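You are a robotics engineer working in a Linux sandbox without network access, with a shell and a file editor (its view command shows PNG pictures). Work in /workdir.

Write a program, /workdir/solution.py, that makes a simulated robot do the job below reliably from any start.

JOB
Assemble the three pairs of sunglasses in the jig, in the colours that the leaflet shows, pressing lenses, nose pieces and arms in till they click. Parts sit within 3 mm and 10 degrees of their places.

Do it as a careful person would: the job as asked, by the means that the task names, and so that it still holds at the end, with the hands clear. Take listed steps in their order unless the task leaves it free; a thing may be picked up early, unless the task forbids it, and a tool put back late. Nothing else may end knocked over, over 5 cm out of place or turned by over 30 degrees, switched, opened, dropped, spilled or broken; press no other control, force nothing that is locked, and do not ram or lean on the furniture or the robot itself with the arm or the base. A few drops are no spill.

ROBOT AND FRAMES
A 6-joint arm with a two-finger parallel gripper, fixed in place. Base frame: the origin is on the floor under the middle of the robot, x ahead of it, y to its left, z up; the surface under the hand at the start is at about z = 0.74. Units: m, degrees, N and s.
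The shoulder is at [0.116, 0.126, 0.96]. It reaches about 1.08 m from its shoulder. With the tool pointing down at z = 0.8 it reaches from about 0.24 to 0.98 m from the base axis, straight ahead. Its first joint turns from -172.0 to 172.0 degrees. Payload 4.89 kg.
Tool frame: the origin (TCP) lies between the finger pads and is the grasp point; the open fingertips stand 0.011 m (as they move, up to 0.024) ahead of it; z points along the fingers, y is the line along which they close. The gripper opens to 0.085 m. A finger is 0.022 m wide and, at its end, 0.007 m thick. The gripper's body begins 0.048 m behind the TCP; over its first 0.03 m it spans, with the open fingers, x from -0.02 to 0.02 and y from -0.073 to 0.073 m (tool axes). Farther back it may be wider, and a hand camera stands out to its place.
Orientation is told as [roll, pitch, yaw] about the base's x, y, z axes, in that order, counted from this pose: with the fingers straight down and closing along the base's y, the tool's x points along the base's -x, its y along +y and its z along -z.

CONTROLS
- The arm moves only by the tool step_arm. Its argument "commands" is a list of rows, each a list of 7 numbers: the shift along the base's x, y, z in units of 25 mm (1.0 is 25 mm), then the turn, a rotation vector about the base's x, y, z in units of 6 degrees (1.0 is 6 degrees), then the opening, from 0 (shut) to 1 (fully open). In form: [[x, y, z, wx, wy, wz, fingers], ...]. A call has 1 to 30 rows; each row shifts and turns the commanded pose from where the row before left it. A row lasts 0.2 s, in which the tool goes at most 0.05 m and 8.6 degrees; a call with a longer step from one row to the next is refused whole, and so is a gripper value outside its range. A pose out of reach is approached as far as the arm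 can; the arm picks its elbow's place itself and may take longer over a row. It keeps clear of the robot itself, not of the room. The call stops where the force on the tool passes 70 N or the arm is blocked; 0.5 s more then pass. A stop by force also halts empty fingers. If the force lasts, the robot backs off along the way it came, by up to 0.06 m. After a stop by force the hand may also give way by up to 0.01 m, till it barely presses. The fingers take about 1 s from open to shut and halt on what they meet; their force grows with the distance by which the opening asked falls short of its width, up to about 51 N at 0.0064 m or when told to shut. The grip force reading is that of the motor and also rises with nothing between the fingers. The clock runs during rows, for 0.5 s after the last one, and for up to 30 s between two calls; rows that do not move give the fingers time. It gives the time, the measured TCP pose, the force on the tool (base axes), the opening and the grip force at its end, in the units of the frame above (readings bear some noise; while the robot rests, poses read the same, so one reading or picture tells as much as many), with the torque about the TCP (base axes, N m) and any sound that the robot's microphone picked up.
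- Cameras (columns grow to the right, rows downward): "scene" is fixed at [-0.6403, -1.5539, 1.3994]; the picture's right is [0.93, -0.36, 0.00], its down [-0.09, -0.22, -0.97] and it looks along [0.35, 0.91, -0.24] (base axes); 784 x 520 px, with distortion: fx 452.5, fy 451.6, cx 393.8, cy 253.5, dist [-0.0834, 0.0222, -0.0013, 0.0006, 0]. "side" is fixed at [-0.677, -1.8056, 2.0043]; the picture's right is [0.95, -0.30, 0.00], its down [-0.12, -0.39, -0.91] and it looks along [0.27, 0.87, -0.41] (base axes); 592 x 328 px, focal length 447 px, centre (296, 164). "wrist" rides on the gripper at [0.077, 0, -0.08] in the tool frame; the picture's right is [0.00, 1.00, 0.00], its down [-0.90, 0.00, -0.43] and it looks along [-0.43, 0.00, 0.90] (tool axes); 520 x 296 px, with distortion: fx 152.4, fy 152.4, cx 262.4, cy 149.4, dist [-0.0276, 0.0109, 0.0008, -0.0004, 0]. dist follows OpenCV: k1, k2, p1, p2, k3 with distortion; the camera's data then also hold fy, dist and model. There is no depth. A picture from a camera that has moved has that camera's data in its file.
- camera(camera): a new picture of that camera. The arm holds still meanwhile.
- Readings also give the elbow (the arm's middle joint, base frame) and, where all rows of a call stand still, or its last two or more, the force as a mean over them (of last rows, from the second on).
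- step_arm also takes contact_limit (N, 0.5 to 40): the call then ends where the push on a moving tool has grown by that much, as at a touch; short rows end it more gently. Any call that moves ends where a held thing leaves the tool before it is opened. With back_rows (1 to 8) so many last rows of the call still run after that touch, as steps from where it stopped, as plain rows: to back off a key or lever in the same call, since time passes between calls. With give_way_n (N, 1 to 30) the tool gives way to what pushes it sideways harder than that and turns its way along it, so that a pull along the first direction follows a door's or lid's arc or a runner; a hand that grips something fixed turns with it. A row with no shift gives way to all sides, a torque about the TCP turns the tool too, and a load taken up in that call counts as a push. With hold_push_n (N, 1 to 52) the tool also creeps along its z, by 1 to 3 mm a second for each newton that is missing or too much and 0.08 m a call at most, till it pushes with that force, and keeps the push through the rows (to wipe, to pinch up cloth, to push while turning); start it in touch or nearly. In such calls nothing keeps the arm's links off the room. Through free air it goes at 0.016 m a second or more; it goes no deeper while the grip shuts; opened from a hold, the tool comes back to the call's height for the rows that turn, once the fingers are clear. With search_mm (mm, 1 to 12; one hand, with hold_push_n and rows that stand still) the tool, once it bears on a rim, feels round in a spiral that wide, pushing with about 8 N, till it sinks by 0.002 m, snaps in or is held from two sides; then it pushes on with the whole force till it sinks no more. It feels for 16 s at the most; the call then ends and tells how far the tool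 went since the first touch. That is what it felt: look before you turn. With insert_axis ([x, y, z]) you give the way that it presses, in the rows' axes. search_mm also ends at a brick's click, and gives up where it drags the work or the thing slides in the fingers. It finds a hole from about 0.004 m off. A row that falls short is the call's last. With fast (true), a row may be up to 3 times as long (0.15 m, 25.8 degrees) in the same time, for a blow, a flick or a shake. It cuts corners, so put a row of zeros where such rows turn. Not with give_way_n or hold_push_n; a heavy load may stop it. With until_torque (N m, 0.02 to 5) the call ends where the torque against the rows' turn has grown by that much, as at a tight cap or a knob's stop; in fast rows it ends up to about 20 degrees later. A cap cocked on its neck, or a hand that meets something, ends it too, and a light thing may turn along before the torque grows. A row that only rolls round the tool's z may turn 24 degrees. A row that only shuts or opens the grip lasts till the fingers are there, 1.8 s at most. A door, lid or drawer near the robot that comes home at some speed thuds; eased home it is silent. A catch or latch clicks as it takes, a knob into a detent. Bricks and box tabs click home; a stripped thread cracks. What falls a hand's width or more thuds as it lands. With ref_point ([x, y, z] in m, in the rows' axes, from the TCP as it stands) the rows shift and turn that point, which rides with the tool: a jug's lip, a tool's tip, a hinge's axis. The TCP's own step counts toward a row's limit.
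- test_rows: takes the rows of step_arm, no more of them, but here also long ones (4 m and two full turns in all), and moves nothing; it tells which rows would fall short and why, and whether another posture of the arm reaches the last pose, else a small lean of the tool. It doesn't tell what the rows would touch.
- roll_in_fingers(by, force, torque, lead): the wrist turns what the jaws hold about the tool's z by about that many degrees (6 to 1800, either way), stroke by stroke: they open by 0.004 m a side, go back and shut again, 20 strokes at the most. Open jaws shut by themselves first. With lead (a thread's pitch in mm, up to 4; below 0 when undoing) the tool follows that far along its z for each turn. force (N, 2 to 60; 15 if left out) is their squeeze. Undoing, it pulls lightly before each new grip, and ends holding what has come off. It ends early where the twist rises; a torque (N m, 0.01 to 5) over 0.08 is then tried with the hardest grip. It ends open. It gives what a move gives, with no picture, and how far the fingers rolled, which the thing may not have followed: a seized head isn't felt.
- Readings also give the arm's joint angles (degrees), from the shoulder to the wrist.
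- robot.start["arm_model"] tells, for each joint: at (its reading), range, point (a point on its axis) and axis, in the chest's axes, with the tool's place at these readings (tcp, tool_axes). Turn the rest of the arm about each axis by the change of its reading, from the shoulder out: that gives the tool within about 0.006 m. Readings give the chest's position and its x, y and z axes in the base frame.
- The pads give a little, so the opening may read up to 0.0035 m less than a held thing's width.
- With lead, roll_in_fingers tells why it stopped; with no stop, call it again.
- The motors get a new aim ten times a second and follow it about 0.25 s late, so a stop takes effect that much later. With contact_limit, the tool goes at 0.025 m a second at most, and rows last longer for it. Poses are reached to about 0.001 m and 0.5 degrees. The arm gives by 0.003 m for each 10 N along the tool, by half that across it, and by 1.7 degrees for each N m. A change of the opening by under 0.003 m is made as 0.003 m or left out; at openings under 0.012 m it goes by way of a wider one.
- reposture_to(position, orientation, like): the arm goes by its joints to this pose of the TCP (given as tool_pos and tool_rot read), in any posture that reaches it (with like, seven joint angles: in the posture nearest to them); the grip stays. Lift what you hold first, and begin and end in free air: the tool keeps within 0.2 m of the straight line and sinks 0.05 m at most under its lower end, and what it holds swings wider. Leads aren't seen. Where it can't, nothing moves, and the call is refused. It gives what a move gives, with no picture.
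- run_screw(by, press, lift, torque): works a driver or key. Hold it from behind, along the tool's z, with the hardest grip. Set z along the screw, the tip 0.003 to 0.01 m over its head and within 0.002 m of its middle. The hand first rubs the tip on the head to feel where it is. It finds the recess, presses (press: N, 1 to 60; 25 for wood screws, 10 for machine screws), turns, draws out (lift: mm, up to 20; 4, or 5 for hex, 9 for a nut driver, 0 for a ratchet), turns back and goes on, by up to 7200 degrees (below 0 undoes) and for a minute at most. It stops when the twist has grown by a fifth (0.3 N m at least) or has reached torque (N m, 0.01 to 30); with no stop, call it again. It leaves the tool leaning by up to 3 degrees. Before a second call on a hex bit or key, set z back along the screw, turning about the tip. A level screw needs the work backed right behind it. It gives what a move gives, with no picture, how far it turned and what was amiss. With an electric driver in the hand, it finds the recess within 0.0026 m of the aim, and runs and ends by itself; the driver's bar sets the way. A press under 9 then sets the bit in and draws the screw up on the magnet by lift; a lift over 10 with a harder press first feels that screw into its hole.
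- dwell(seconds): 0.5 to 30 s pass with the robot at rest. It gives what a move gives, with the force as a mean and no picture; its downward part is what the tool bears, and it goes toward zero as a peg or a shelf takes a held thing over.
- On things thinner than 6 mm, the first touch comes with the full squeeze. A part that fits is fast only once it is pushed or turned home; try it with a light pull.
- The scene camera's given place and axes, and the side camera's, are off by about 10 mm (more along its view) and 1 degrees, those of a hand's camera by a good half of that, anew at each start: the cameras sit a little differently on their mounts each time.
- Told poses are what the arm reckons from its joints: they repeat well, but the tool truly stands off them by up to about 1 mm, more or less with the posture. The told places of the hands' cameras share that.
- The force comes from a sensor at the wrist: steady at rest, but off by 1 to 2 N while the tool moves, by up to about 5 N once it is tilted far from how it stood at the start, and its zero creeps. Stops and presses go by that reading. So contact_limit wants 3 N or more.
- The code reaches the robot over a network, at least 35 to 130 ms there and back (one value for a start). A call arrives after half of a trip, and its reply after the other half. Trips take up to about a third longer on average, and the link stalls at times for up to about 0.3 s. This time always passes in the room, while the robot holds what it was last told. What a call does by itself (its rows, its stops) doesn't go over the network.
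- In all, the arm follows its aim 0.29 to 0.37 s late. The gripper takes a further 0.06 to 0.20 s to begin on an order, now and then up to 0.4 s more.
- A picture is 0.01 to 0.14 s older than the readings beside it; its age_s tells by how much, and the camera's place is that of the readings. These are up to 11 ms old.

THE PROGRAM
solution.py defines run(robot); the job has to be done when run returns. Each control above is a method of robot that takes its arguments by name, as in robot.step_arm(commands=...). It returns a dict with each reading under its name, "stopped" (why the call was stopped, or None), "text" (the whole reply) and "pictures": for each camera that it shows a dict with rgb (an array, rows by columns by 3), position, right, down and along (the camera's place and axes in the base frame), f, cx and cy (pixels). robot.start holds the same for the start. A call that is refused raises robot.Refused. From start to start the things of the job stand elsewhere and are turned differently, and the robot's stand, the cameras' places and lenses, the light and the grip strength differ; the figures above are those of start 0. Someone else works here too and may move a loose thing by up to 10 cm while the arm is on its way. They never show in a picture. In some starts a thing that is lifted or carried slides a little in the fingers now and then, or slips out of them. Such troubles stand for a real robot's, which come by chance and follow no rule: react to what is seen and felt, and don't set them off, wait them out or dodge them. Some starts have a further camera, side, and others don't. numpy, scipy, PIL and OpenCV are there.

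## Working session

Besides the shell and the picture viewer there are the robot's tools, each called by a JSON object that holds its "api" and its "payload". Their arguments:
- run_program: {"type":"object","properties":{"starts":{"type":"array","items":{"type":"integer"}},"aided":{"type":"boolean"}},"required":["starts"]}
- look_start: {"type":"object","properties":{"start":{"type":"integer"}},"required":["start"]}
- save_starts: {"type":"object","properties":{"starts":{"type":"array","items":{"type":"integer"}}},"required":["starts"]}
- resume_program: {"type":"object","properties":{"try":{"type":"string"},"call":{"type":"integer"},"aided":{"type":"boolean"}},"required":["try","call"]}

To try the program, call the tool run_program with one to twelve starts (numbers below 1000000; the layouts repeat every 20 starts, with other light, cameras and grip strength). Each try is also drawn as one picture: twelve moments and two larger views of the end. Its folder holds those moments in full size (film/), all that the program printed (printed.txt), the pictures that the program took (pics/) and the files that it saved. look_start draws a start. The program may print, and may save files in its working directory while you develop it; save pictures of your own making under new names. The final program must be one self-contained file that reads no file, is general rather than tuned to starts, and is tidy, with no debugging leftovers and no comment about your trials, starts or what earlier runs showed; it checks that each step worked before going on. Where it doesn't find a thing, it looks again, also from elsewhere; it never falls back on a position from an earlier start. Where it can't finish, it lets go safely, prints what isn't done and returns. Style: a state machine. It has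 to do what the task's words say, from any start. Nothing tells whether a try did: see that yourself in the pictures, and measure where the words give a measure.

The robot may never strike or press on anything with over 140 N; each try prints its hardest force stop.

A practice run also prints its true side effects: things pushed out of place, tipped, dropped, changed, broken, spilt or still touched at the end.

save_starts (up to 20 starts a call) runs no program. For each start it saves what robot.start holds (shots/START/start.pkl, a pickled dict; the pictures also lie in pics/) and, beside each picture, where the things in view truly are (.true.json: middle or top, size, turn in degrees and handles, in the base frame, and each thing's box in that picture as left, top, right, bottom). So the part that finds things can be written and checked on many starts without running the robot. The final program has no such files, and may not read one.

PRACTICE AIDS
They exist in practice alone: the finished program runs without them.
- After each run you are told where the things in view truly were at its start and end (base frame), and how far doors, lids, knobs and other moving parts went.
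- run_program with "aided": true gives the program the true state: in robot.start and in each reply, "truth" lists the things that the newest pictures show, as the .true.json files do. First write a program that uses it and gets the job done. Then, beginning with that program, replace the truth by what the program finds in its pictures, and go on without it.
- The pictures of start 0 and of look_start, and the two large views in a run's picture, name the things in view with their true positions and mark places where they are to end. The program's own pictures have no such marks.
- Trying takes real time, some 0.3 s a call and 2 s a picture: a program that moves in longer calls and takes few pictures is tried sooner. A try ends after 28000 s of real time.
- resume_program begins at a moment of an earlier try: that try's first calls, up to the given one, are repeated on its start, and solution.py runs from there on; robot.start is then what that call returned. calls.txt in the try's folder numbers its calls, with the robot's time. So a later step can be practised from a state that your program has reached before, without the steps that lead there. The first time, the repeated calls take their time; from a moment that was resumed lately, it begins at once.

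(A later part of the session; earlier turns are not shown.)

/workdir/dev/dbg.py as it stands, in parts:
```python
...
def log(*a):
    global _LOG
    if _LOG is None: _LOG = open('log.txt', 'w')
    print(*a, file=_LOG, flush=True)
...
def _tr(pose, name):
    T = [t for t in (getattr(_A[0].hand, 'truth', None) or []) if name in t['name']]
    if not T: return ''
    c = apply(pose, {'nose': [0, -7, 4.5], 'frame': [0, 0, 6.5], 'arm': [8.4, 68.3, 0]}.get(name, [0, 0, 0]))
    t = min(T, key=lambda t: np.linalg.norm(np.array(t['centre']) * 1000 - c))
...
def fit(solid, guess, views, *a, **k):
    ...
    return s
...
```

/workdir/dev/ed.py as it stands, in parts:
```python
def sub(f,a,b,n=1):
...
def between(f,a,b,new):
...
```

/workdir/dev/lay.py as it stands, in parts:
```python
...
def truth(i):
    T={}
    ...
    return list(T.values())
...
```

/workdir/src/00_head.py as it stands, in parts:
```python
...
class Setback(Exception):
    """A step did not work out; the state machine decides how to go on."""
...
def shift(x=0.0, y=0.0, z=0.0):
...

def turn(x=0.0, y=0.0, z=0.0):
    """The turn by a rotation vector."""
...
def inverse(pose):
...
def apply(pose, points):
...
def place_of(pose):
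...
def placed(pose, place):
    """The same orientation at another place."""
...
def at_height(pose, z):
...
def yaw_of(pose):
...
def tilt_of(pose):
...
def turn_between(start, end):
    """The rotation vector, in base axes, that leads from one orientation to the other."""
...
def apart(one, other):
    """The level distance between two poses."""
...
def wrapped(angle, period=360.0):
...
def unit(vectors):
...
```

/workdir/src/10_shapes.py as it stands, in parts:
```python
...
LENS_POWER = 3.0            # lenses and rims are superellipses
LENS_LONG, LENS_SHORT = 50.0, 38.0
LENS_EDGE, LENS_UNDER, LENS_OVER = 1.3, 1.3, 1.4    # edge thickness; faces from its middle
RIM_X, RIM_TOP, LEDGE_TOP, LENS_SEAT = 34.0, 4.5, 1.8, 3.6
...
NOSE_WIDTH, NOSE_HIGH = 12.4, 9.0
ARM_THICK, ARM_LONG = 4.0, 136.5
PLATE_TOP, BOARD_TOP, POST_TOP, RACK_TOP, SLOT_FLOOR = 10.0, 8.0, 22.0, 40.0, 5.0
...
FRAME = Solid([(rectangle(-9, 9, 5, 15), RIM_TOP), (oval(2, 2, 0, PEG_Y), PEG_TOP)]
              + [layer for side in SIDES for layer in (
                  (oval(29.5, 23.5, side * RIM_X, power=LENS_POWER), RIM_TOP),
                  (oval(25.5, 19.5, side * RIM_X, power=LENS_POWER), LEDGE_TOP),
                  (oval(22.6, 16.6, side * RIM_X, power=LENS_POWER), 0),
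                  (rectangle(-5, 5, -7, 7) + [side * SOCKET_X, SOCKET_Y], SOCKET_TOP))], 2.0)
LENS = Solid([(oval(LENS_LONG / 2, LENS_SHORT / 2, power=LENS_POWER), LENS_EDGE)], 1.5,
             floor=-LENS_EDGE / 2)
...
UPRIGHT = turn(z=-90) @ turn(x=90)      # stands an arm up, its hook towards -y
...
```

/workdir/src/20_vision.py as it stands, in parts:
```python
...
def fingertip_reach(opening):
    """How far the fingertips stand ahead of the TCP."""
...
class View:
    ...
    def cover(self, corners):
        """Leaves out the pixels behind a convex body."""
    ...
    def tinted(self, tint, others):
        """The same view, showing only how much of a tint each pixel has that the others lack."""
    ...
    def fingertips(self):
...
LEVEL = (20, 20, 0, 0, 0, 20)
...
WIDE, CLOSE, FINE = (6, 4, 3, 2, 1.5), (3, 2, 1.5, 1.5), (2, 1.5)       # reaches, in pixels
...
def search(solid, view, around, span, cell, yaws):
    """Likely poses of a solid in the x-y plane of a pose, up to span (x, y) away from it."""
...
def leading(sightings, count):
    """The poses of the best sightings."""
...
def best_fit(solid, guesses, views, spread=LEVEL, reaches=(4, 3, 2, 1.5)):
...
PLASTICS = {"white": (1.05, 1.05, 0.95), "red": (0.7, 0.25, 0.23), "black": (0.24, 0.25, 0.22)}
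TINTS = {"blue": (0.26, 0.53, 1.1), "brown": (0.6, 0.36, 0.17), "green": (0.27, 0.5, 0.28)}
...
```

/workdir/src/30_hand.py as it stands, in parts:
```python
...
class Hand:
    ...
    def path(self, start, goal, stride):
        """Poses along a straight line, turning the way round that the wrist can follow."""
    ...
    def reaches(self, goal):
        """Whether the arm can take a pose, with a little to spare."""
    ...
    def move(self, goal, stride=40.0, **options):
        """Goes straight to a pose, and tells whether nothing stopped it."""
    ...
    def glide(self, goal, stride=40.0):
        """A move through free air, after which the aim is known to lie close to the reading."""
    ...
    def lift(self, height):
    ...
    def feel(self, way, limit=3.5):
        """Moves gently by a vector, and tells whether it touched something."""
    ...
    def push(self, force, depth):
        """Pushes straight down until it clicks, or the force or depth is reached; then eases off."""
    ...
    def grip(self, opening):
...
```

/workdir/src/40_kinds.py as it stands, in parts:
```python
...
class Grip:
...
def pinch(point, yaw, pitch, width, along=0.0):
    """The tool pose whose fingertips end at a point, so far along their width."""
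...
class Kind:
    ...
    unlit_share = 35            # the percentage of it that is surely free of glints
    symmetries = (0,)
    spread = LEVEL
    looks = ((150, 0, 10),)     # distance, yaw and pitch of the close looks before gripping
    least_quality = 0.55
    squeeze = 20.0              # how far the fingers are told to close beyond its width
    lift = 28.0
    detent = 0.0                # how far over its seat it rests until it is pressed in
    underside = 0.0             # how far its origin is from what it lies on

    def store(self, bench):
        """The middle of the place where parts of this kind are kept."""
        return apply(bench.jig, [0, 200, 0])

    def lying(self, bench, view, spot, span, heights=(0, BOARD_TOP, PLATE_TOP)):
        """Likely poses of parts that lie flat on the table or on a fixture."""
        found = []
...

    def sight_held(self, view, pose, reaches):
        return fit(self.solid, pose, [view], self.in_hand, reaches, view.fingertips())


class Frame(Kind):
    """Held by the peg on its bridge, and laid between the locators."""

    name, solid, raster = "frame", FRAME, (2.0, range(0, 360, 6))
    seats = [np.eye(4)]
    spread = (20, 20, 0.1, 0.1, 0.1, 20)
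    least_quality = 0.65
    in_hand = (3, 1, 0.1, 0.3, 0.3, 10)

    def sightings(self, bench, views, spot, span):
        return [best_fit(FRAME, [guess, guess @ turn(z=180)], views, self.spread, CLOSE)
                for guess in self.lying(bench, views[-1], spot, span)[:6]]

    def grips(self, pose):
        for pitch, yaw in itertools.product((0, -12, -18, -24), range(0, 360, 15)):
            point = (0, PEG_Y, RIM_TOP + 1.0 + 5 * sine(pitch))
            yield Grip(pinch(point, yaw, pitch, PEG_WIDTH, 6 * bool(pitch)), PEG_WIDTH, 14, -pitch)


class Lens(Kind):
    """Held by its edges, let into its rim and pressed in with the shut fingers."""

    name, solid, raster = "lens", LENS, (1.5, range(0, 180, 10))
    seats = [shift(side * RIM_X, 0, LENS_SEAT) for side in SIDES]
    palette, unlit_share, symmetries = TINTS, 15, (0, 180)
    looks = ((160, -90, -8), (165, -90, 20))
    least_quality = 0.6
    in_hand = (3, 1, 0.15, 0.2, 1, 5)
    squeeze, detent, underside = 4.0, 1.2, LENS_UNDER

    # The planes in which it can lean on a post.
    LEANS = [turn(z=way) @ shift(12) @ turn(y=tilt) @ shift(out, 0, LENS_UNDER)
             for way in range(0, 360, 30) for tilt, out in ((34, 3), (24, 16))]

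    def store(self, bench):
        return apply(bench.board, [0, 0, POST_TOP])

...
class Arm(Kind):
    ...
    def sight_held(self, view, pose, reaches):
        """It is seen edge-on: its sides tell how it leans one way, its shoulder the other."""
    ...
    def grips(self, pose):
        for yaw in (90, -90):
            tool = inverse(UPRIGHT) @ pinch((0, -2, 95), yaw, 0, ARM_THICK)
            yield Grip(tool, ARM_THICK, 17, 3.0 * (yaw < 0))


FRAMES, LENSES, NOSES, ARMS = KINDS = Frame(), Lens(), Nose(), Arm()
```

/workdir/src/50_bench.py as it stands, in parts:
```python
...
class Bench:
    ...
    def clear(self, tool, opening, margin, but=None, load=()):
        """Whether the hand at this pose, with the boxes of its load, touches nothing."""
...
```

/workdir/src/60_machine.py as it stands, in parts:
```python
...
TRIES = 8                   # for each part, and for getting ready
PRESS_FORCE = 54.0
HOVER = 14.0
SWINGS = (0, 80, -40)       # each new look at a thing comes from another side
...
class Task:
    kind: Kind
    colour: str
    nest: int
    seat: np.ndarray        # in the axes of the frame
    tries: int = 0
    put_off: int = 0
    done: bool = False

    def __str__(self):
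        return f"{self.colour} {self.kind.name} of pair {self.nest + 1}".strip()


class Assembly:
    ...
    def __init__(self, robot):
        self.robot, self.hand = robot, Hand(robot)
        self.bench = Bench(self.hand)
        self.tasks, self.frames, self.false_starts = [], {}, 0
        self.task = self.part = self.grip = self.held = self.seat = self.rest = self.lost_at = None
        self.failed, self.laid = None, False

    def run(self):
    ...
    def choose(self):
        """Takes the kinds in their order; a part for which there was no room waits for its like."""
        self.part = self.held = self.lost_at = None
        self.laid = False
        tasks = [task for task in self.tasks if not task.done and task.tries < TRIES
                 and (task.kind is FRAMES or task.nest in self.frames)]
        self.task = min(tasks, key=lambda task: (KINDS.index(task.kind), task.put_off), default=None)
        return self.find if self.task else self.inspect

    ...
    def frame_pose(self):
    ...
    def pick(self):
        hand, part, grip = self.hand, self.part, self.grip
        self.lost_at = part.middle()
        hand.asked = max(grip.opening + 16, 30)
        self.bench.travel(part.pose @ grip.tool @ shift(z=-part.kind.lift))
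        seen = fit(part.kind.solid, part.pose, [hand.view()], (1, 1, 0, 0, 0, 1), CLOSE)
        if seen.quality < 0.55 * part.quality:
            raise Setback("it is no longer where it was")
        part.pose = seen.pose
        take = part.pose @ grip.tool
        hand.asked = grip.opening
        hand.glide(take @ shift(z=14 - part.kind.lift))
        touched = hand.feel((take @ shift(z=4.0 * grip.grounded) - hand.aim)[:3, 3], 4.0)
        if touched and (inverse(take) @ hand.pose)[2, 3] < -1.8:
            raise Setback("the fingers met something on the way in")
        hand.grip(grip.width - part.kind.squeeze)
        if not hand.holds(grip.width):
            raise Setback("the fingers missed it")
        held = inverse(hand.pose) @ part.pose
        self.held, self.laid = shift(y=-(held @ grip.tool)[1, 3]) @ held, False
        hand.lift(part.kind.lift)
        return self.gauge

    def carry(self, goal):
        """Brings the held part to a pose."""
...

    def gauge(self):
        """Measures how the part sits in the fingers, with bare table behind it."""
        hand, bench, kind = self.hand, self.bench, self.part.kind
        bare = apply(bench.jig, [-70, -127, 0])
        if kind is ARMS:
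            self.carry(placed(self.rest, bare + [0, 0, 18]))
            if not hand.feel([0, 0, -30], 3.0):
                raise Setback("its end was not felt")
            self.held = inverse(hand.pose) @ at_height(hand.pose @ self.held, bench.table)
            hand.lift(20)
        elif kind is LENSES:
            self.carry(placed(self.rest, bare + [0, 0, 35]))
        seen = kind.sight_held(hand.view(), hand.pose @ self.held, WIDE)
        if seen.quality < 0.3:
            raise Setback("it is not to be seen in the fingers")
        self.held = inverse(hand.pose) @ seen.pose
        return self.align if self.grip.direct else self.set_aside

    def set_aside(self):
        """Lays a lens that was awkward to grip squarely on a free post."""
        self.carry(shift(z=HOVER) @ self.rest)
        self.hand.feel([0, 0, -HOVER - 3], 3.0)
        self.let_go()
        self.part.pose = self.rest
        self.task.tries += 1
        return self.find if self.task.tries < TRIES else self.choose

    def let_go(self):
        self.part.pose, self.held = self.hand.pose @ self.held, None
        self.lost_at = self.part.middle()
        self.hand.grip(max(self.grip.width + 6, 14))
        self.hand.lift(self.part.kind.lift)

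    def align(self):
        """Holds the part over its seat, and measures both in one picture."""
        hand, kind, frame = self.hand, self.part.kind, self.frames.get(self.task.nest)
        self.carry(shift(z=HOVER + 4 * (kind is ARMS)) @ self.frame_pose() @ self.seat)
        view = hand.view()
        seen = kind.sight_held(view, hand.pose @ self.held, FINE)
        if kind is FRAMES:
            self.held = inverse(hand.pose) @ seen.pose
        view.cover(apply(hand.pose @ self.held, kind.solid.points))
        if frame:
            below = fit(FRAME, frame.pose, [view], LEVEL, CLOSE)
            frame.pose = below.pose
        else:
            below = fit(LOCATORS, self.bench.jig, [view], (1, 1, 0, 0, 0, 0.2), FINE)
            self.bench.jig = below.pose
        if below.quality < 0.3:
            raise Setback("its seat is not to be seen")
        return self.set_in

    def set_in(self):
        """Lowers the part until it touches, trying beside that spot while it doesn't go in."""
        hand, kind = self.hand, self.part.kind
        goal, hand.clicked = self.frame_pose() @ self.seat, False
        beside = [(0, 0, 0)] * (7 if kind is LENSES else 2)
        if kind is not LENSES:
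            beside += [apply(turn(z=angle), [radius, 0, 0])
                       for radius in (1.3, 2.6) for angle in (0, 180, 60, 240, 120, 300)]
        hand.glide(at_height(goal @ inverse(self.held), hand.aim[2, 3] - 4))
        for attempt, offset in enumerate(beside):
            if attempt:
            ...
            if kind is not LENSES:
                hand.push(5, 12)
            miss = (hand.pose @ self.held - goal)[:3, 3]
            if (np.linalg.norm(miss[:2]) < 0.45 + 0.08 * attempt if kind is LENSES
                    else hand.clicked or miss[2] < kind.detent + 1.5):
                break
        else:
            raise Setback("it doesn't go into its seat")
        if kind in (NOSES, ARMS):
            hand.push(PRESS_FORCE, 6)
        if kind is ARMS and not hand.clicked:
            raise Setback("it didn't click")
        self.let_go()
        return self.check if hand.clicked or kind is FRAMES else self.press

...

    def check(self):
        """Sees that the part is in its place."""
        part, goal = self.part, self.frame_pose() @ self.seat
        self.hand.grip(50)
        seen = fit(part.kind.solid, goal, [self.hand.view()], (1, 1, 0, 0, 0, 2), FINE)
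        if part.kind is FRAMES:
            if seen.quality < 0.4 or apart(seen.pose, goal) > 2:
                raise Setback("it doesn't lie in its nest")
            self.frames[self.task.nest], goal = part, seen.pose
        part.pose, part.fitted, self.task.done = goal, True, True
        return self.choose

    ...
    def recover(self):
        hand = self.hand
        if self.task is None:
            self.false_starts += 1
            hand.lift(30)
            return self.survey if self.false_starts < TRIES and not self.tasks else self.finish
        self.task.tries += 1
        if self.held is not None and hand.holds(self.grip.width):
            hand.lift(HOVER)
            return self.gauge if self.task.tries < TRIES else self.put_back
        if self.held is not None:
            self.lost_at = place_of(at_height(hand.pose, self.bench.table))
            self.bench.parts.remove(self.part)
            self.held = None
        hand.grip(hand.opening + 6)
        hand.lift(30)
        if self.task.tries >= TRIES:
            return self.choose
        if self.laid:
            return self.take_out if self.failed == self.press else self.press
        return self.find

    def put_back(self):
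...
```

```bash
cd /workdir && cat dev/dbg.py dev/x3.py dev/x4.py dev/load.py dev/mk.sh dev/ed.py dev/show.py
```

```text
# ======== development hooks
import pickle as _pk, time as _time
np.set_printoptions(precision=1, suppress=True, linewidth=170)
_LOG = None
_SHOTS = []
def log(*a):
    global _LOG
    if _LOG is None: _LOG = open('log.txt', 'w')
    print(*a, file=_LOG, flush=True)
def desc(T): return f"{T[:3,3]} y{yaw_of(T):.1f} t{tilt_of(T):.1f}"
def _view(self, tag=''):
    import sys
    r = self.robot.camera(camera="wrist"); pic = r["pictures"]["wrist"]
    tag = tag or '/'.join(sys._getframe(k).f_code.co_name for k in (3, 2, 1))
    self.truth = r.get('truth')
    with open('shots.pk', 'ab') as f:
        _pk.dump(dict(tag=tag, pic=pic, p=self.pose[:3, 3] / 1000, R=self.pose[:3, :3], opening=self.opening / 1000, truth=self.truth, corr=self.correction), f)
    _SHOTS.append(tag)
    v = View(pic, self.pose, self.opening, self.correction); v.n = len(_SHOTS) - 1
    return v
Hand.view = _view
import sys as _sys
_A = [None]
def _tr(pose, name):
    T = [t for t in (getattr(_A[0].hand, 'truth', None) or []) if name in t['name']]
    if not T: return ''
    c = apply(pose, {'nose': [0, -7, 4.5], 'frame': [0, 0, 6.5], 'arm': [8.4, 68.3, 0]}.get(name, [0, 0, 0]))
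    t = min(T, key=lambda t: np.linalg.norm(np.array(t['centre']) * 1000 - c))
    return f"| true-est {np.array(t['centre']) * 1000 - c} y{t['yaw']} t{t['tilt']}"
_NAMES = {id(FRAME): 'frame', id(LENS): 'lens', id(NOSE): 'nose', id(ARM): 'arm', id(LOCATORS): 'loc'}
_fit = fit
def fit(solid, guess, views, *a, **k):
    s = _fit(solid, guess, views, *a, **k); who = _sys._getframe(1).f_code.co_name
    if who in ('pick', 'sight_held', 'align', 'press', 'check', 'inspect', 'take_out', 'sight_frame'):
        n = _NAMES.get(id(solid), 'arm'); U = inverse(UPRIGHT) if n == 'arm' else np.eye(4)
        log(f"   fit {who} {n} #{views[-1].n} q{s.quality:.2f} {desc(s.pose @ U)} d{(s.pose - guess)[:3, 3]} r{turn_between(guess, s.pose)}", _tr(s.pose, n))
    return s
def _wrap(cls, name, after):
    f = getattr(cls, name)
    def g(self, *a, **k):
        r = f(self, *a, **k); after(self, r, *a); return r
    setattr(cls, name, g)
def _miss():
    A = _A[0]
    if not A.task or A.seat is None: return ''
    goal = A.frame_pose() @ A.seat
    return f"miss {((A.hand.pose @ (A.held if A.held is not None else shift(z=23.9))) - goal)[:3, 3]}"
_wrap(Hand, 'feel', lambda h, r, *a: log('   feel', r, desc(h.pose), h.force, _miss()))
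_wrap(Hand, 'push', lambda h, r, *a: log('   push', a, r, desc(h.pose), 'peak', h.peak, _miss(), setattr(h, 'peak', np.zeros(3)) or ''))
_wrap(Hand, 'grip', lambda h, r, *a: h.squeeze > 3 and log(f'   grip {h.asked:.1f} -> {h.opening:.1f} {h.squeeze}N', desc(h.pose), h.force))
def _read(h, r, reply):
    h.t = reply['t']; h.calls = getattr(h, 'calls', -1) + 1
    if h.force[2] > getattr(h, 'peak', -np.ones(3) * 99)[2]: h.peak = h.force
    for l in reply['text'].split('\n'):
        if l.startswith('heard') or (l.startswith('stopped') and "row's line" not in l): log('   !!', l[:90], desc(h.pose), h.force, h.opening)
_wrap(Hand, 'read', _read)
_wrap(Bench, 'look_for', lambda b, r, kind, spot, span, looks: log(f'   look #{len(_SHOTS) - 1}', kind.name, spot, span, *[f"\n      {p.colour} q{p.quality:.2f} {desc(p.pose)} {_tr(p.pose, kind.name.split()[0])}" for p in r]))
class _Count:
    def __init__(self, robot): self.r, self.n = robot, 0
    def __getattr__(self, k):
        a = getattr(self.r, k)
        if k not in ('step_arm', 'camera', 'test_rows', 'dwell'): return a
        def g(**kw):
            self.n += 1; return a(**kw)
        return g
RESUME, MAXFAIL = None, 14
def _dump(A, state):
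    b, h = A.bench, A.hand
    ix = lambda l, x: None if x is None or x not in l else l.index(x)
    d = dict(call=A.robot.n, state=state.__name__,
             bench={k: v for k, v in vars(b).items() if k not in ('hand', 'parts')},
             hand={k: getattr(h, k) for k in ('aim', 'asked', 'mount', 'correction', 'clicked')},
             parts=[dict(vars(p), kind=KINDS.index(p.kind)) for p in b.parts], tasks=[dict(vars(t), kind=KINDS.index(t.kind)) for t in A.tasks],
             frames={k: ix(b.parts, p) for k, p in A.frames.items()}, part=ix(b.parts, A.part), task=ix(A.tasks, A.task), grip=A.grip and vars(A.grip),
             own={k: v for k, v in vars(A).items() if v is None or isinstance(v, (np.ndarray, int, float, bool, np.generic))})
    with open('states.pk', 'ab') as f: _pk.dump(d, f)
def _restore(A, run, call):
    with open(f'/workdir/runs/{run}/states.pk', 'rb') as f:
        d = _pk.load(f)
        while d['call'] != call: d = _pk.load(f)
    vars(A).update(d['own']); vars(A.bench).update(d['bench']); vars(A.hand).update(d['hand'])
    P = A.bench.parts = [Part(**dict(p, kind=KINDS[p['kind']])) for p in d['parts']]
    A.tasks = [Task(**dict(t, kind=KINDS[t['kind']])) for t in d['tasks']]
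    A.frames = {k: P[i] for k, i in d['frames'].items()}
    A.part = None if d['part'] is None else P[d['part']]; A.task = None if d['task'] is None else A.tasks[d['task']]
    A.grip = d['grip'] and Grip(**d['grip']); A.robot.n = call
    return getattr(A, d['state'])
def _begin(self):
    _A[0] = self
    self.robot = self.hand.robot = _Count(self.robot)
    return _restore(self, *RESUME) if RESUME else self.survey
def _run(self, state=None, until=None):
    state = state or _begin(self)
    while state:
        if until and state.__name__ in until: return state
        t0 = _time.process_time(); log(f"[{self.hand.t:.0f}s c{self.robot.n}] {state.__name__} {self.task or ''}"); _dump(self, state)
        try:
            was = state; state = state()
            if was == self.plan and state == self.pick: g = self.grip; log('   grip', desc(g.tool), g.width, g.opening, round(g.cost, 1), g.direct, g.grounded, 'take', desc(self.part.pose @ g.tool))
            if was == self.take_stock: log('   edge', self.bench.left_edge - self.bench.jig[1, 3], desc(self.bench.leaflet), desc(self.bench.board), desc(self.bench.jig))
        except (Setback, self.robot.Refused) as trouble:
            print(f"{self.hand.t:.0f}s {state.__name__} {self.task or 'getting ready'}: {str(trouble)[:70]}"); log('   SETBACK', trouble)
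            self.failed, state = state, self.finish if state == self.recover else self.recover
            _A.append(1)
            if len(_A) > MAXFAIL: break
        if _time.process_time() - t0 > 8: log('   cpu', round(_time.process_time() - t0))
    _pk.dump(dict(jig=self.bench.jig, leaflet=self.bench.leaflet, board=self.bench.board, rack=self.bench.rack, corr=self.hand.correction, grey=self.bench.grey), open('bench.pk', 'wb'))
    self.hand.view('end')
Assembly.run = _run
RESUME = ('016_start9', 179)
OFFS = [(0, 0, 10), (0, 0, -6), (0, 0, -20), (0, 0, 40), (0, 0, 80), (12, 6, -25)]
def run(robot):
    A = Assembly(robot); _begin(A); h, b = A.hand, A.bench
    def see(tag):
        h.asked = 60; h.glide(goal @ A.grip.tool @ shift(z=-30)); v = h.view(); fr = A.frames[A.task.nest]
        c = v.tinted(np.array(TINTS[A.part.colour]) * b.grey, [b.grey, b.grey * PLASTICS[fr.colour]])
        s = best_fit(LENS, leading(search(LENS, c, shift(z=1.2) @ goal, (25, 25), *LENSES.raster), 2), [c], LEVEL, WIDE); f = fit(FRAME, A.frame_pose(), [v], LEVEL, CLOSE)
        g = f.pose @ A.seat; s.pose = placed(g @ turn(z=wrapped(yaw_of(s.pose) - yaw_of(g), 180)), place_of(s.pose))
        print(tag, f"q{s.quality:.2f} off", (s.pose - g)[:2, 3], f"{wrapped(yaw_of(s.pose) - yaw_of(g)):.1f}", f'over {over(s.pose, g).max():.1f}', _tr(s.pose, 'lens')[10:])
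        return s.pose, g
    rim = np.c_[oval(25, 19, power=3), np.zeros(72)]
    def over(p, g):
        q = apply(inverse(g) @ p, rim)[:, :2]
        return np.array([-cv2.pointPolygonTest(rim[:, :2].astype(np.float32), tuple(x), True) for x in q])
    def drag(p, g, force=3):
        k = over(p, g).argmax(); t = unit(rim[(k + 1) % 72] - rim[k - 1]); n = np.array([t[1], -t[0], 0]); c = rim[k] - 2 * n
        n = p[:3, :3] @ n; a = np.degrees(np.arctan2(n[1], n[0])); pt = apply(p, c) + [0, 0, 8]
        opts = [pinch(pt, a, 10, 0, -11), pinch(pt, a + 180, -10, 0, 11)]
        opts = [o for o in opts if b.clear(o, 0, 0.3, A.part) and h.reaches(o)]
        if not opts: print('no room'); return
        d = (apply(g, c) - apply(p, c)) * [1, 1, 0]; d = d + 1.5 * unit(d)
        h.grip(0); h.glide(shift(z=10) @ opts[0]); h.glide(opts[0]); h.feel([0, 0, -12], 3.0); z = (h.pose - opts[0])[2, 3] + 8; f0 = h.force.copy()
        for k in range(6):
            if h.force[2] - f0[2] > force: break
            h.move(shift(z=-0.7) @ h.aim)
        p0 = place_of(h.pose); f1 = h.force.copy()
        h.move(shift(*d) @ h.aim, 1.0)
        print('   drag', d[:2], f'z {z:.1f}', 'went', place_of(h.pose) - p0, h.force - f0, h.stopped or ''); h.lift(12)
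    def rub(p, g):
        h.grip(0); o = pinch(place_of(g) + [0, 0, 10], yaw_of(g @ A.grip.tool), 0, 0); h.glide(o); h.feel([0, 0, -12], 3.0); z = (h.pose - o)[2, 3] + 10; f0 = h.force.copy()
        h.move(shift(z=-1.6) @ h.aim); c = h.aim; e = wrapped(yaw_of(g) - yaw_of(p), 180); F = []
        for y in (4, -4, 0): h.move(c @ shift(y=y) @ turn(z=-e), 2.0); F.append(h.force - f0)
        print('   rub', f'z {z:.1f}', *F); h.lift(12)
    for off in OFFS:
        goal = A.frame_pose() @ A.seat; h.clicked = False
        try:
            A.carry(shift(*off[:2], 14) @ goal @ turn(z=off[2])); h.feel([0, 0, -24], 3.0); A.let_go()
            p, g = see(f'PLACED {off}')
            good = lambda: apart(p, g) < 1.3 and abs(wrapped(yaw_of(g) - yaw_of(p), 180)) < 2.5
            for k in range(6):
                if good() and k: break
                (rub if over(p, g).max() < 1.5 else drag)(p, g); p, g = see('  now')
            if good(): A.press(); print('  clicked')
        except Setback as e: print(e); h.lift(20)
        A.part.pose, A.part.fitted, A.task.done = goal, True, True
        if off != OFFS[-1]: A.run(A.choose, until=('gauge',))
RESUME = ('019_start9', 366)
def run(robot):
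    A = Assembly(robot); _begin(A); h, b = A.hand, A.bench
    L = [p for p in b.parts if p.fitted and p.kind is LENSES]
    for p in L[::-1]:
      for op in (0, 16):
        h.grip(op); o = pinch(place_of(p.pose) + [0, 0, 8], -90, 0, op); h.glide(shift(z=20) @ o); h.glide(o); h.feel([0, 0, -12], 3.0); c = h.aim; out = []
        for k in range(14):
            d = shift(*np.random.uniform(-1, 1, 2), 0)
            for g, st in ((shift(z=-16) @ d @ c, 2.0), (d @ c, 40.0)):
                if not h.move(g, st): out.append((st, re.search(r'at (\d+) N', h.stopped)[1]))
                if st == 2: F = h.force
        print(p.colour, op, f'{c[2, 3]:.1f}', F, h.opening, out); h.lift(25)
import glob,pickle,sys,time
import numpy as np
np.set_printoptions(precision=2,suppress=True,linewidth=170)
for _f in sorted(glob.glob('/workdir/src/*.py')): exec(compile(open(_f).read(),_f,'exec'))
from mont import mont
def tool_of(s):
    T=np.eye(4);T[:3,:3]=s['R'];T[:3,3]=s['p']*1000;return T
def views_of(run,corr=np.eye(4),tag=None):
    return [View(s['pic'],tool_of(s),s['opening']*1000,corr) for s in pickle.load(open(f'/workdir/runs/{run}/shots.pkl','rb')) if tag is None or s['tag']==tag]
def desc(T): return f"{T[:3,3]} yaw {yaw_of(T):.1f} tilt {tilt_of(T):.1f}"
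def overlay(view,items,size=300,half=None):
    uv=[view.project(apply(p,s.edges_from(apply(inverse(p),view.pose[:3,3]))[0])) for s,p in items]
    a=np.vstack(uv); c=(a.min(0)+a.max(0))/2; half=half or np.ptp(a,axis=0).max()/2+8; k=size/2/half
    rgb=view.rgb*(0.6+0.4*view.free[...,None])+(1-view.free[...,None])*np.array([0,0,40])
    im=cv2.warpAffine(rgb[...,::-1].clip(0,255).astype(np.uint8),np.array([[k,0,size/2-k*c[0]],[0,k,size/2-k*c[1]]]),(size,size),flags=cv2.INTER_CUBIC)
    for u,col in zip(uv,itertools.cycle([(255,0,255),(0,255,255),(255,255,0)])):
        for q in np.round((u-c)*k+size/2).astype(int):
            if 0<=q[0]<size and 0<=q[1]<size: im[q[1],q[0]]=col
    return im
def shots(run):
    run=glob.glob(f'/workdir/runs/{run}')[0]; out=[]
    with open(run+'/shots.pk','rb') as f:
        while True:
            try: out.append(pickle.load(f))
            except EOFError: return out
def vs(run,corr=None,tag=None):
    out=[]
    for n,s in enumerate(shots(run)):
        if tag is None or s['tag']==tag:
            v=View(s['pic'],tool_of(s),s['opening']*1000,s['corr'] if corr is None else corr); v.truth=s['truth']; v.tag=s['tag'].replace('/_view',''); v.n=n; out.append(v)
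    return out
def bgr(v,txt=None):
    im=v.rgb[...,::-1].clip(0,255).astype(np.uint8).copy(); cv2.putText(im,txt or f"{v.n} {v.tag}",(3,12),0,0.4,(255,0,255),1); return im
def R(s): return f'01[123]_start{s}'
def things(V):
    T={}
    for v in V:
        for t in v.truth or []: T[t['name'],tuple(t['centre'])]=dict(t,c=np.array(t['centre'])*1000)
    return list(T.values())
#!/bin/bash
# mk.sh [extra files]: builds solution.py from src plus extras
cd /workdir
python - "$@" <<'P'
import glob,sys
parts=[open(f).read().strip('\n') for f in sorted(glob.glob('src/*.py'))+sys.argv[1:]]
open('solution.py','w').write('\n\n\n'.join(parts)+'\n')
P
python -c "import solution" && wc -l solution.py
def sub(f,a,b,n=1):
    f=_f(f); s=open(f).read(); assert a in s,(f,a); open(f,'w').write(s.replace(a,b) if n==0 else s.replace(a,b,n))
def between(f,a,b,new):
    f=_f(f); s=open(f).read(); i=s.index(a); j=s.index(b,i+1) if b else len(s); open(f,'w').write(s[:i]+new+s[j:])
def _f(f):
    import glob
    return glob.glob(f'/workdir/src/{f:02d}_*.py')[0] if isinstance(f,int) else f
from load import *
V=vs(sys.argv[1]); idx=eval(sys.argv[2]); ims=[bgr(V[i]) for i in idx]
if len(sys.argv)>5:
    x0,x1,y0,y1=eval(sys.argv[5]); ims=[im[y0:y1,x0:x1] for im in ims]
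mont(ims,int(sys.argv[3]),'v/a.png',float(sys.argv[4]))
```

{"api": "resume_program", "payload": {"try": "019_start9", "call": 366, "aided": true}}

```text
start 9: the program crashed; ended at 536 s after 39 calls; force stops 1, the hardest at 70 N; side effects: none; picture: runs/020_start9/film.png
truly, at the start (base frame, m): black frame middle [0.583, -0.102, 0.747], turned -106.0 degrees; red frame middle [0.757, 0.083, 0.747], turned -71.0 degrees; white frame middle [0.704, 0.304, 0.747], turned -169.0 degrees; green lens middle [0.666, -0.314, 0.763], turned -100.0 degrees; green lens middle [0.75, -0.388, 0.763], turned -90.0 degrees; brown lens middle [0.671, -0.392, 0.763], turned -84.0 degrees; brown lens middle [0.835, -0.323, 0.763], turned -90.0 degrees; blue lens middle [0.75, -0.323, 0.763], turned -90.0 degrees; blue lens middle [0.835, -0.388, 0.763], turned -90.0 degrees; black arm middle [0.81, -0.511, 0.814], turned 0.0 degrees; black arm middle [0.69, -0.511, 0.814], turned 0.0 degrees; red arm middle [0.65, -0.511, 0.814], turned 0.0 degrees; red arm middle [0.77, -0.511, 0.814], turned 0.0 degrees; white arm middle [0.73, -0.511, 0.814], turned 0.0 degrees; white arm middle [0.85, -0.511, 0.814], turned 0.0 degrees
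truly, at the end (base frame, m): black frame middle [0.841, -0.12, 0.757], turned -90.0 degrees; red frame middle [0.756, -0.121, 0.757], turned -90.0 degrees; white frame middle [0.67, -0.12, 0.757], turned -90.0 degrees; green lens middle [0.841, -0.086, 0.754], turned -88.0 degrees; green lens middle [0.841, -0.154, 0.754], turned -90.0 degrees; brown lens middle [0.756, -0.087, 0.754], turned 92.0 degrees; brown lens middle [0.835, -0.323, 0.763], turned -90.0 degrees; blue lens middle [0.75, -0.323, 0.763], turned -90.0 degrees; blue lens middle [0.835, -0.388, 0.763], turned -90.0 degrees; nose piece middle [0.662, 0.015, 0.745], turned 64.0 degrees; black arm middle [0.81, -0.511, 0.814], turned 0.0 degrees; black arm middle [0.69, -0.511, 0.814], turned 0.0 degrees; red arm middle [0.65, -0.511, 0.814], turned 0.0 degrees; red arm middle [0.77, -0.511, 0.814], turned 0.0 degrees; white arm middle [0.73, -0.511, 0.814], turned 0.0 degrees; white arm middle [0.85, -0.511, 0.814], turned 0.0 degrees
brown 0 778.4 [-12.1   0.2  39.5] 0.0 []
Traceback (most recent call last):
  File "solution.py", line 1491, in run
    if not h.move(g, st): out.append((st, re.search(r'at (\d+) N', h.stopped)[1]))
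                                          ~~~~~~~~~~~~~~~~~~~~~~~~~~~~~~~~~~~^^^
TypeError: 'NoneType' object is not subscriptable
```

```bash
cd /workdir && cat runs/020_start9/log.txt | cut -c1-250; tail -8 runs/020_start9/calls.txt | cut -c1-400; ls runs/020_start9
```

```text
   grip 0.0 -> 0.0 38.7N [754.4 -87.5 797.8] y179.8 t0.4 [-0.1 -0.3  0.5]
   feel True [754.7 -87.6 778.4] y-90.2 t0.0 [-0.4 -0.4  0.8] miss [ 0.4 -0.2  1.8]
   feel True [754.6 -87.4 778.8] y-90.2 t0.0 [-0.1  0.2  0.5] miss [ 0.3 -0.   2.2]
   !! stopped in row 1: the held thing left the tool; the commanded pose is now the measured one [755.4 -87.1 778.9] y-90.2 t0.1 [ 0.1 -0.4  0.9] 16.0
398 525.5 s step_arm
399 526.6 s step_arm
400 527.9 s step_arm
401 528.8 s step_arm
402 529.7 s step_arm
403 532.2 s step_arm
404 535.3 s step_arm
405 536.4 s step_arm
calls.txt
film
film.png
log.txt
printed.txt
solution.py
```

```bash
cd /workdir && grep -n -B8 -A6 "stopped in" runs/019_start9/log.txt | cut -c1-220; for r in 015_start9 015_start2 016_start9 017_start9 018_start9; do echo == $r; grep -n -B5 -A3 "force on\|N;" runs/$r/log.txt | cut -c1-220 | head -50; done
```

```text
43-   feel True [ 736.8 -120.7  781.7] y-117.7 t9.8 [-0.6  0.   0.9] miss [-15.6 -29.8   5.4]
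44-   grip 0.0 -> 0.0 36.3N [753.6 -87.1 799.4] y179.9 t0.5 [-0.5  0.  -0.2]
45-   feel True [ 741.2 -106.4  782.5] y-133.4 t9.8 [-0.6  0.   0.9] miss [-10.3 -16.2   6.2]
46-   grip 0.0 -> 0.0 37.2N [754.  -87.7 799.3] y179.9 t0.5 [-0.1  0.2  0. ]
47-   feel True [754.5 -86.8 779.8] y179.9 t0.5 [-0.2  0.   0.8] miss [0.1 0.3 3.2]
48-   grip 0.0 -> 0.0 39.7N [754.3 -87.8 799.5] y179.9 t0.1 [-0.1  0.2  0.1]
49-   feel True [754.6 -88.1 779.7] y179.9 t0.1 [0.1 0.2 1.1] miss [ 0.3 -0.8  3.1]
50-   !! heard: snap [754.5 -87.5 777.8] y179.8 t0.5 [-2.   4.3 28.8] 0.0
51:   !! stopped in row 1: the force on the tool passed its limit at 70 N (the readings are from af [754.4 -87.8 778.4] y179.7 t0.3 [-1.1  0.8  3.3] 0.0
52-   push (54.0, 5) True [754.4 -87.8 778.4] y179.7 t0.3 peak [-2.   4.3 28.8] miss [ 0.2 -0.4  1.8] 
53-[471s c366] choose brown lens of pair 2
54-[471s c366] find brown lens of pair 2
55-   look #18 lens [ 834.  -323.4  762.9] 24 
56-      brown q0.94 [ 834.2 -323.3  762.9] y89.6 t0.0 | true-est [0.8 0.3 0.1] y-90.0 t0
57-[480s c376] plan brown lens of pair 2
== 015_start9
== 015_start2
255-   SETBACK the fingers missed it
256-[597s] recover blue lens of pair 1
257-[599s] press blue lens of pair 1
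258-   grip 0.0 -> 0.0 34.1N [622.7 -38.1 807. ] y-91.5 t0.2 [ 0.3  0.3 -0.1]
259-   feel True [620.1 -36.3 781.4] y-91.5 t0.2 [ 0.2 -0.5  0.4] miss [ 0.4 -0.1  4.2]
260:   !! stopped in row 1: the force on the tool passed its limit at 166 N (the readings are from a [619.9 -36.2 780.3] y-91.5 t0.6 [-1.9  0.9  9.9] 0.0
261-   push (54.0, 5) False [620.5 -36.5 780.8] y-91.6 t0.4 peak [-3.2  2.5 20.4] miss [ 0.9 -0.3  3.6] 
262-   SETBACK it didn't click
263-[613s] recover blue lens of pair 1
== 016_start9
== 017_start9
7-   feel True [839.4 -92.8 780.8] y-89.6 t0.2 [0.1 0.2 0.7] miss [ 1.  -5.4  4.2]
8-   grip 0.0 -> 0.0 35.4N [838.1 -87.3 801.3] y-89.6 t0.1 [-0.7  0.2 -0.1]
9-   feel True [840.  -92.1 780.9] y-89.6 t0.1 [-0.2 -0.1  0.4] miss [ 1.5 -4.7  4.3]
10-   feel True [839.1 -92.4 776.6] y-89.0 t0.2 [-0.4  0.3  1.1] miss [ 0.7 -5.1  0. ]
11-   grip 34.0 -> 36.8 17.6N [838.8 -92.7 777.5] y-89.0 t0.1 [-0.8  0.2  2.5]
12:   !! stopped in row 1: the force on the tool passed its limit at 70 N (the readings are from af [838.6 -92.8 780.5] y-89.0 t0.1 [0.  0.7 5.8] 32.0
== 018_start9
```

```bash
cd /workdir && cat > dev/e1.py <<'EOF'
from ed import *
sub(40,'''    def sight_held(self, view, pose, reaches):
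        return fit(self.solid, pose, [view], self.in_hand, reaches, view.fingertips())
''','''    def sight_held(self, view, pose, reaches):
        return fit(self.solid, pose, [view], self.in_hand, reaches, view.fingertips())
''')
sub(40,'''    in_hand = (3, 1, 0.15, 0.2, 1, 5)
''','''    in_hand = (3, 0, 0, 0, 0, 0)
''')
sub(40,'''    def grips(self, pose):
        level = tilt_of(pose) < 0.5
''','''    def sight_held(self, view, pose, reaches):
        """It is taken to be turned as it was picked up, unless another turn fits clearly better."""
        seen = super().sight_held(view, pose, reaches)
        turned = fit(LENS, pose, [view], (3, 1, 0.15, 0.2, 3, 5), reaches, view.fingertips())
        clearly = np.linalg.norm(turn_between(pose, turned.pose)) > 4
        return turned if clearly and turned.quality > seen.quality + 0.1 else seen

    def overhang(self, pose):
        """How far a lens at this pose in its seat's axes overhangs; where; and the way out there."""
        edge = apply(pose, LENS.points)[:, :2]
        size = np.linalg.norm(2 * edge / [LENS_LONG, LENS_SHORT], LENS_POWER, axis=1)
        beyond = np.linalg.norm(edge, axis=1) * (1 - 1 / size)
        most = beyond.argmax()
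        return beyond[most], LENS.points[most] * [1, 1, 0], np.cross(LENS.directions[most], [0, 0, 1])

    def grips(self, pose):
        level = tilt_of(pose) < 0.5
''')
between(40,'''        for yaw in (90, -90):
            tool = inverse(UPRIGHT)''','\n\nFRAMES, LENSES','''        for yaw, pitch in itertools.product((90, -90), (0, 12, -12, 24, -24)):
            tool = inverse(UPRIGHT) @ pinch((0, -2, 105), yaw, pitch, ARM_THICK) @ shift(z=10)
            yield Grip(tool, ARM_THICK, 17, 3.0 * (yaw < 0) + abs(pitch) / 4)
''')
sub(60,'''    put_off: int = 0
''','''    put_off: int = 0
    nudges: int = 0
''')
sub(60,'''PRESS_FORCE = 54.0
''','''NUDGES = 12
PRESS_FORCE = 54.0
''')
between(60,'    def gauge(self):','    def set_aside(self):','''    def gauge(self):
        """Measures how the part sits in the fingers; how far an arm hangs down is felt."""
        hand, bench, kind = self.hand, self.bench, self.part.kind
        if kind is LENSES:
            return self.align if self.grip.direct else self.set_aside
        if kind is ARMS:
            self.carry(placed(self.rest, apply(bench.jig, [-70, -127, 18])))
            if not hand.feel([0, 0, -30], 3.0):
                raise Setback("its end was not felt")
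            self.held = inverse(hand.pose) @ at_height(hand.pose @ self.held, bench.table)
            hand.lift(20)
        seen = kind.sight_held(hand.view(), hand.pose @ self.held, WIDE)
        if seen.quality < 0.3:
            raise Setback("it is not to be seen in the fingers")
        self.held = inverse(hand.pose) @ seen.pose
        return self.align

''')
between(60,'    def align(self):','        view.cover(apply','''    def plainest(self, view):
        """The view in which the part shows best over the jig: for a lens, that of its tint."""
        if self.part.kind is not LENSES:
            return view
        grey, frame = self.bench.grey, self.frames[self.task.nest]
        return view.tinted(grey * TINTS[self.part.colour], [grey, grey * PLASTICS[frame.colour]])

    def align(self):
        """Holds the part over its seat, and measures both in one picture."""
        hand, kind, frame = self.hand, self.part.kind, self.frames.get(self.task.nest)
        self.carry(shift(z=HOVER + 4 * (kind is ARMS)) @ self.frame_pose() @ self.seat)
        view = hand.view()
        if kind in (FRAMES, LENSES):
            seen = kind.sight_held(self.plainest(view), hand.pose @ self.held, WIDE)
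            self.held = inverse(hand.pose) @ seen.pose
''')
between(60,'''        self.let_go()
        return self.check if hand.clicked''','    def check(self):','''        self.let_go()
        return self.check if hand.clicked or kind is FRAMES else self.review

    def review(self):
        """Sees how the part has come to lie, for it may be pressed only if it lies squarely."""
        hand, part, kind, frame = self.hand, self.part, self.part.kind, self.frames[self.task.nest]
        hand.asked = 60
        hand.glide(frame.pose @ self.seat @ self.grip.tool @ shift(z=-30))
        view = hand.view()
        frame.pose = fit(FRAME, frame.pose, [view], LEVEL, CLOSE).pose
        raised, view = shift(z=kind.detent) @ frame.pose @ self.seat, self.plainest(view)
        guesses = [raised] + leading(search(kind.solid, view, raised, (25, 25), *kind.raster), 2)
        seen = best_fit(kind.solid, guesses, [view], LEVEL, WIDE)
        askew = wrapped(yaw_of(seen.pose) - yaw_of(raised), 360 / len(kind.symmetries))
        part.pose = placed(raised @ turn(z=askew), place_of(seen.pose))
        if seen.quality < 0.35 or abs(askew) > 45 or self.task.nudges >= NUDGES:
            raise Setback("it doesn't lie in its seat")
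        if apart(part.pose, raised) < 1.4 and abs(askew) < kind.play and not self.stuck:
            return self.press
        return self.nudge if kind is LENSES else self.plan

    def nudge(self):
        """Draws a lens home by the edge that overhangs its rim; if none does, rubs it round."""
        hand, pose, goal = self.hand, self.part.pose, self.frame_pose() @ self.seat
        self.task.nudges, self.stuck = self.task.nudges + 1, False
        beyond, spot, outward = LENSES.overhang(inverse(goal) @ pose)
        spot, yaw = spot - 2 * outward, yaw_of(pose) + np.degrees(np.arctan2(outward[1], outward[0]))
        corners = [pinch(apply(pose, spot + [0, 0, 8]), yaw + 90 - 90 * side, 10 * side, 0, -11 * side)
                   for side in (1, -1)]
        onto = next((corner for corner in corners if beyond > 1.5
                     and self.bench.clear(corner, 0, 0.3, self.part) and hand.reaches(corner)), None)
        if onto is None:
            onto = pinch(place_of(goal) + [0, 0, 10], yaw_of(hand.aim), 0, 0)
            strokes = [shift(y=y) @ turn(z=wrapped(yaw_of(pose) - yaw_of(goal))) for y in (4, -4, 0)]
        else:
            way = (apply(goal, spot) - apply(pose, spot)) * [1, 1, 0]
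            strokes = [shift(*(way + 1.5 * unit(way)) @ onto[:3, :3])]
        hand.grip(0)
        hand.glide(shift(z=10) @ onto)
        hand.feel([0, 0, -22], 3.0)
        hand.move(shift(z=-1.6) @ hand.aim)
        for stroke in hand.aim @ np.array(strokes):
            hand.move(stroke, 1.5)
        hand.lift(12)
        return self.review

    def press(self):
        """Presses the part with the shut fingers till it clicks, unless it is felt to lie too high."""
        hand, kind = self.hand, self.part.kind
        top = {LENSES: LENS_OVER, NOSES: NOSE_HIGH}[kind]
        onto = pinch(apply(self.frame_pose() @ self.seat, [0, 0, top]), yaw_of(hand.aim), 0, 0)
        hand.grip(0)
        hand.glide(shift(z=8) @ onto)
        hand.feel([0, 0, -12], 3.0)
        if (hand.pose - onto)[2, 3] < kind.detent + 1.1 + 0.1 * self.task.nudges:
            hand.push(PRESS_FORCE, 5)
        hand.lift(20)
        self.stuck = not hand.clicked
        self.task.tries += self.stuck and kind is NOSES
        return self.check if hand.clicked else self.review if self.task.tries < TRIES else self.choose

''')
sub(60,'''        self.failed, self.laid = None, False
''','''        self.stuck = False
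''')
sub(60,'self.failed, state = state, self.finish if','state = self.finish if')
sub(60,'''        self.laid = False
        tasks =''','''        tasks =''')
sub(60,'self.held, self.laid = shift(','self.held, self.stuck = shift(')
sub(60,'''        if self.task.tries >= TRIES:
            return self.choose
        if self.laid:
            return self.take_out if self.failed == self.press else self.press
        return self.find
''','''        return self.find if self.task.tries < TRIES else self.choose
''')
sub(40,'''    underside = 0.0   ''','''    play = 8.0                  # how far it may lie turned and still click
    underside = 0.0   ''')
sub(40,'squeeze, detent, underside = 4.0, 1.2, LENS_UNDER','squeeze, detent, play, underside = 4.0, 1.2, 2.7, LENS_UNDER')
sub('dev/dbg.py',"if was == self.take_stock:","if was == self.review: g = self.frame_pose() @ self.seat; log('   lies', f'#{len(_SHOTS) - 1}', (self.part.pose - g)[:2, 3], round(wrapped(yaw_of(self.part.pose) - yaw_of(g)), 1), _tr(self.part.pose, self.part.kind.name.split()[0]))\n            if was == self.take_stock:")
sub('dev/dbg.py',"'take_out', ","'review', ")
EOF
python dev/e1.py && dev/mk.sh dev/dbg.py; grep -h -A3 "\] press" runs/015_start*/log.txt | grep feel | cut -c1-120; cat dev/lay.py; python - <<'EOF'
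import sys; sys.path.insert(0,'dev')
from lay import *
import numpy as np
for i in range(20):
    T=truth(i); print(i,[ (round(np.hypot(*t['centre'][:2]),3)) for t in T if 'arm' in t['name']][:6], max(round(np.hypot(*t['centre'][:2]),3) for t in T if 'frame' in t['name'] or 'nose' in t['name']))
EOF
```

```text
1524 solution.py
   feel True [791.  -36.6 780.3] y-90.9 t0.4 [-0.1  0.   0.7] miss [-0.  -0.3  3.1]
   feel True [ 790.8 -104.5  780.2] y-90.8 t0.1 [ 0.3 -0.4  0.6] miss [ 0.1 -0.3  3. ]
   feel True [707.1 -35.7 780.3] y-91.2 t0.2 [ 0.4 -0.2  0.7] miss [1.  0.1 3.1]
   feel True [ 705.4 -103.9  780.1] y-93.3 t0.2 [ 0.2 -0.3  0.9] miss [0.6 0.3 2.9]
   feel True [620.2 -35.5 780.8] y-89.1 t0.2 [0.4 0.5 0.9] miss [0.5 0.7 3.6]
   feel True [620.1 -36.3 781.4] y-91.5 t0.2 [ 0.2 -0.5  0.4] miss [ 0.4 -0.1  4.2]
   feel True [619.9 -36.2 780.1] y-90.7 t0.1 [ 0.2 -0.1  0.8] miss [0.2 0.1 2.9]
   feel True [620.5 -36.4 780.3] y-91.8 t0.1 [0.2 0.2 0.6] miss [ 0.7 -0.1  3.1]
   feel True [839.9 -87.4 779.7] y-91.1 t0.1 [-0.7  0.6  0.8] miss [-0.4  0.1  3. ]
   feel True [ 839.8 -154.8  779.8] y-90.9 t0.4 [-0.2 -0.2  0.8] miss [0.1 0.1 3.1]
   feel True [754.9 -87.1 779.6] y-90.7 t0.1 [-0.5 -0.3  1. ] miss [0.2 0.7 2.9]
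   feel True [754.7 -87.8 779.8] y-92.9 t0.3 [-0.7 -0.3  0.3] miss [ 0.1 -0.   3.1]
   feel True [ 754.2 -155.   779.8] y-90.9 t0.1 [ 0.  -0.1  0.5] miss [-0.   0.3  3.1]
   feel True [670.2 -87.2 779.7] y-90.9 t0.3 [-0.4  0.4  0.8] miss [ 0.4 -0.2  3. ]
   feel True [ 670.5 -154.8  779.8] y-91.8 t0.1 [ 0.  -0.4  1. ] miss [0.8 0.1 3.1]
import json
def truth(i):
    T={}
    for c in ['wrist','scene','side']:
        for t in json.load(open(f'shots/{i}/pics/000_{c}.true.json'))['things']:
            T[(t['name'],tuple(t['centre']))]=t
    return list(T.values())
if __name__=='__main__':
  for i in range(20):
    T=truth(i)
    a=min([t['centre'] for t in T if 'arm' in t['name']])
    print(i,'rack0',a[:2], 'arms',[(t['name'][0],t['yaw'],t['tilt']) for t in sorted(T,key=lambda t:t['centre']) if 'arm' in t['name']][:2])
    print('    L',[(t['name'][:2],round((t['centre'][0]-a[0])*1000),round((t['centre'][1]-a[1])*1000),round(t['centre'][2]*1000),int(t['yaw']),t['tilt']) for t in T if 'lens' in t['name']])
    print('    F',[(t['name'][:2],*t['centre'][:2],int(t['yaw']),t['tilt']) for t in T if 'frame' in t['name'] or 'nose' in t['name']])
    o=[t for t in T if not any(k in t['name'] for k in ('arm','lens','frame','nose'))]
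    if o: print(o)
0 [np.float64(0.916), np.float64(0.819), np.float64(0.788), np.float64(0.883)] 0.862
1 [np.float64(0.932), np.float64(0.83), np.float64(0.797), np.float64(0.897)] 0.929
2 [np.float64(0.889), np.float64(0.789), np.float64(0.757), np.float64(0.855)] 1.014
3 [np.float64(0.805), np.float64(0.71), np.float64(0.68), np.float64(0.773), np.float64(0.741), np.float64(0.838)] 0.71
4 [np.float64(0.805), np.float64(0.71), np.float64(0.68), np.float64(0.773)] 0.683
5 [np.float64(0.916), np.float64(0.819), np.float64(0.788), np.float64(0.883), np.float64(0.851)] 0.748
6 [np.float64(0.835), np.float64(0.743), np.float64(0.715), np.float64(0.803)] 0.776
7 [np.float64(0.82), np.float64(0.719), np.float64(0.687), np.float64(0.786)] 0.878
8 [np.float64(0.778), np.float64(0.679), np.float64(0.647), np.float64(0.744)] 0.816
9 [np.float64(0.958), np.float64(0.859), np.float64(0.827), np.float64(0.924), np.float64(0.891), np.float64(0.992)] 0.767
10 [np.float64(0.905), np.float64(0.814), np.float64(0.786), np.float64(0.874)] 0.802
11 [np.float64(0.866), np.float64(0.779), np.float64(0.751), np.float64(0.836), np.float64(0.807)] 0.737
12 [np.float64(0.916), np.float64(0.819), np.float64(0.788), np.float64(0.883), np.float64(0.851)] 0.921
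13 [np.float64(0.875), np.float64(0.781), np.float64(0.751), np.float64(0.843), np.float64(0.811)] 0.815
14 [np.float64(0.864), np.float64(0.761), np.float64(0.727), np.float64(0.829), np.float64(0.795)] 0.874
15 [np.float64(0.778), np.float64(0.679), np.float64(0.647), np.float64(0.744)] 0.825
16 [np.float64(0.916), np.float64(0.819), np.float64(0.788), np.float64(0.883)] 0.847
17 [np.float64(0.945), np.float64(0.851), np.float64(0.821), np.float64(0.913), np.float64(0.882), np.float64(0.977)] 0.891
18 [np.float64(0.778), np.float64(0.679), np.float64(0.647), np.float64(0.744)] 0.763
19 [np.float64(0.932), np.float64(0.83), np.float64(0.797), np.float64(0.897), np.float64(0.863), np.float64(0.967)] 0.93
```

```bash
cd /workdir && cat > dev/e1.py <<'EOF'
from ed import *
sub(60,'kind.detent + 1.1 + 0.1 * self.task.nudges','kind.detent + kind.slack + 0.05 * self.task.nudges')
sub(40,'''    play = 8.0                  # how far it may lie turned and still click
''','''    slack, play = 1.5, 8.0      # how much higher than that and how far turned it may be pressed
''')
sub(40,'squeeze, detent, play, underside = 4.0, 1.2, 2.7, LENS_UNDER','squeeze, detent, slack, play, underside = 4.0, 1.2, 0.85, 2.7, LENS_UNDER')
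sub(60,'''        if kind in (NOSES, ARMS):
            hand.push(PRESS_FORCE, 6)
''','''        if kind is LENSES:
            frame, plate = self.frames[self.task.nest], self.bench.table + PLATE_TOP
            felt = hand.pose[2, 3] - fingertip_reach(hand.opening) - RIM_TOP
            frame.pose = at_height(frame.pose, np.clip(felt, plate - 0.7, plate + 0.7))
        elif kind is not FRAMES:
            hand.push(PRESS_FORCE, 6)
''')
EOF
python dev/e1.py && dev/mk.sh dev/dbg.py
```

```text
1528 solution.py
```

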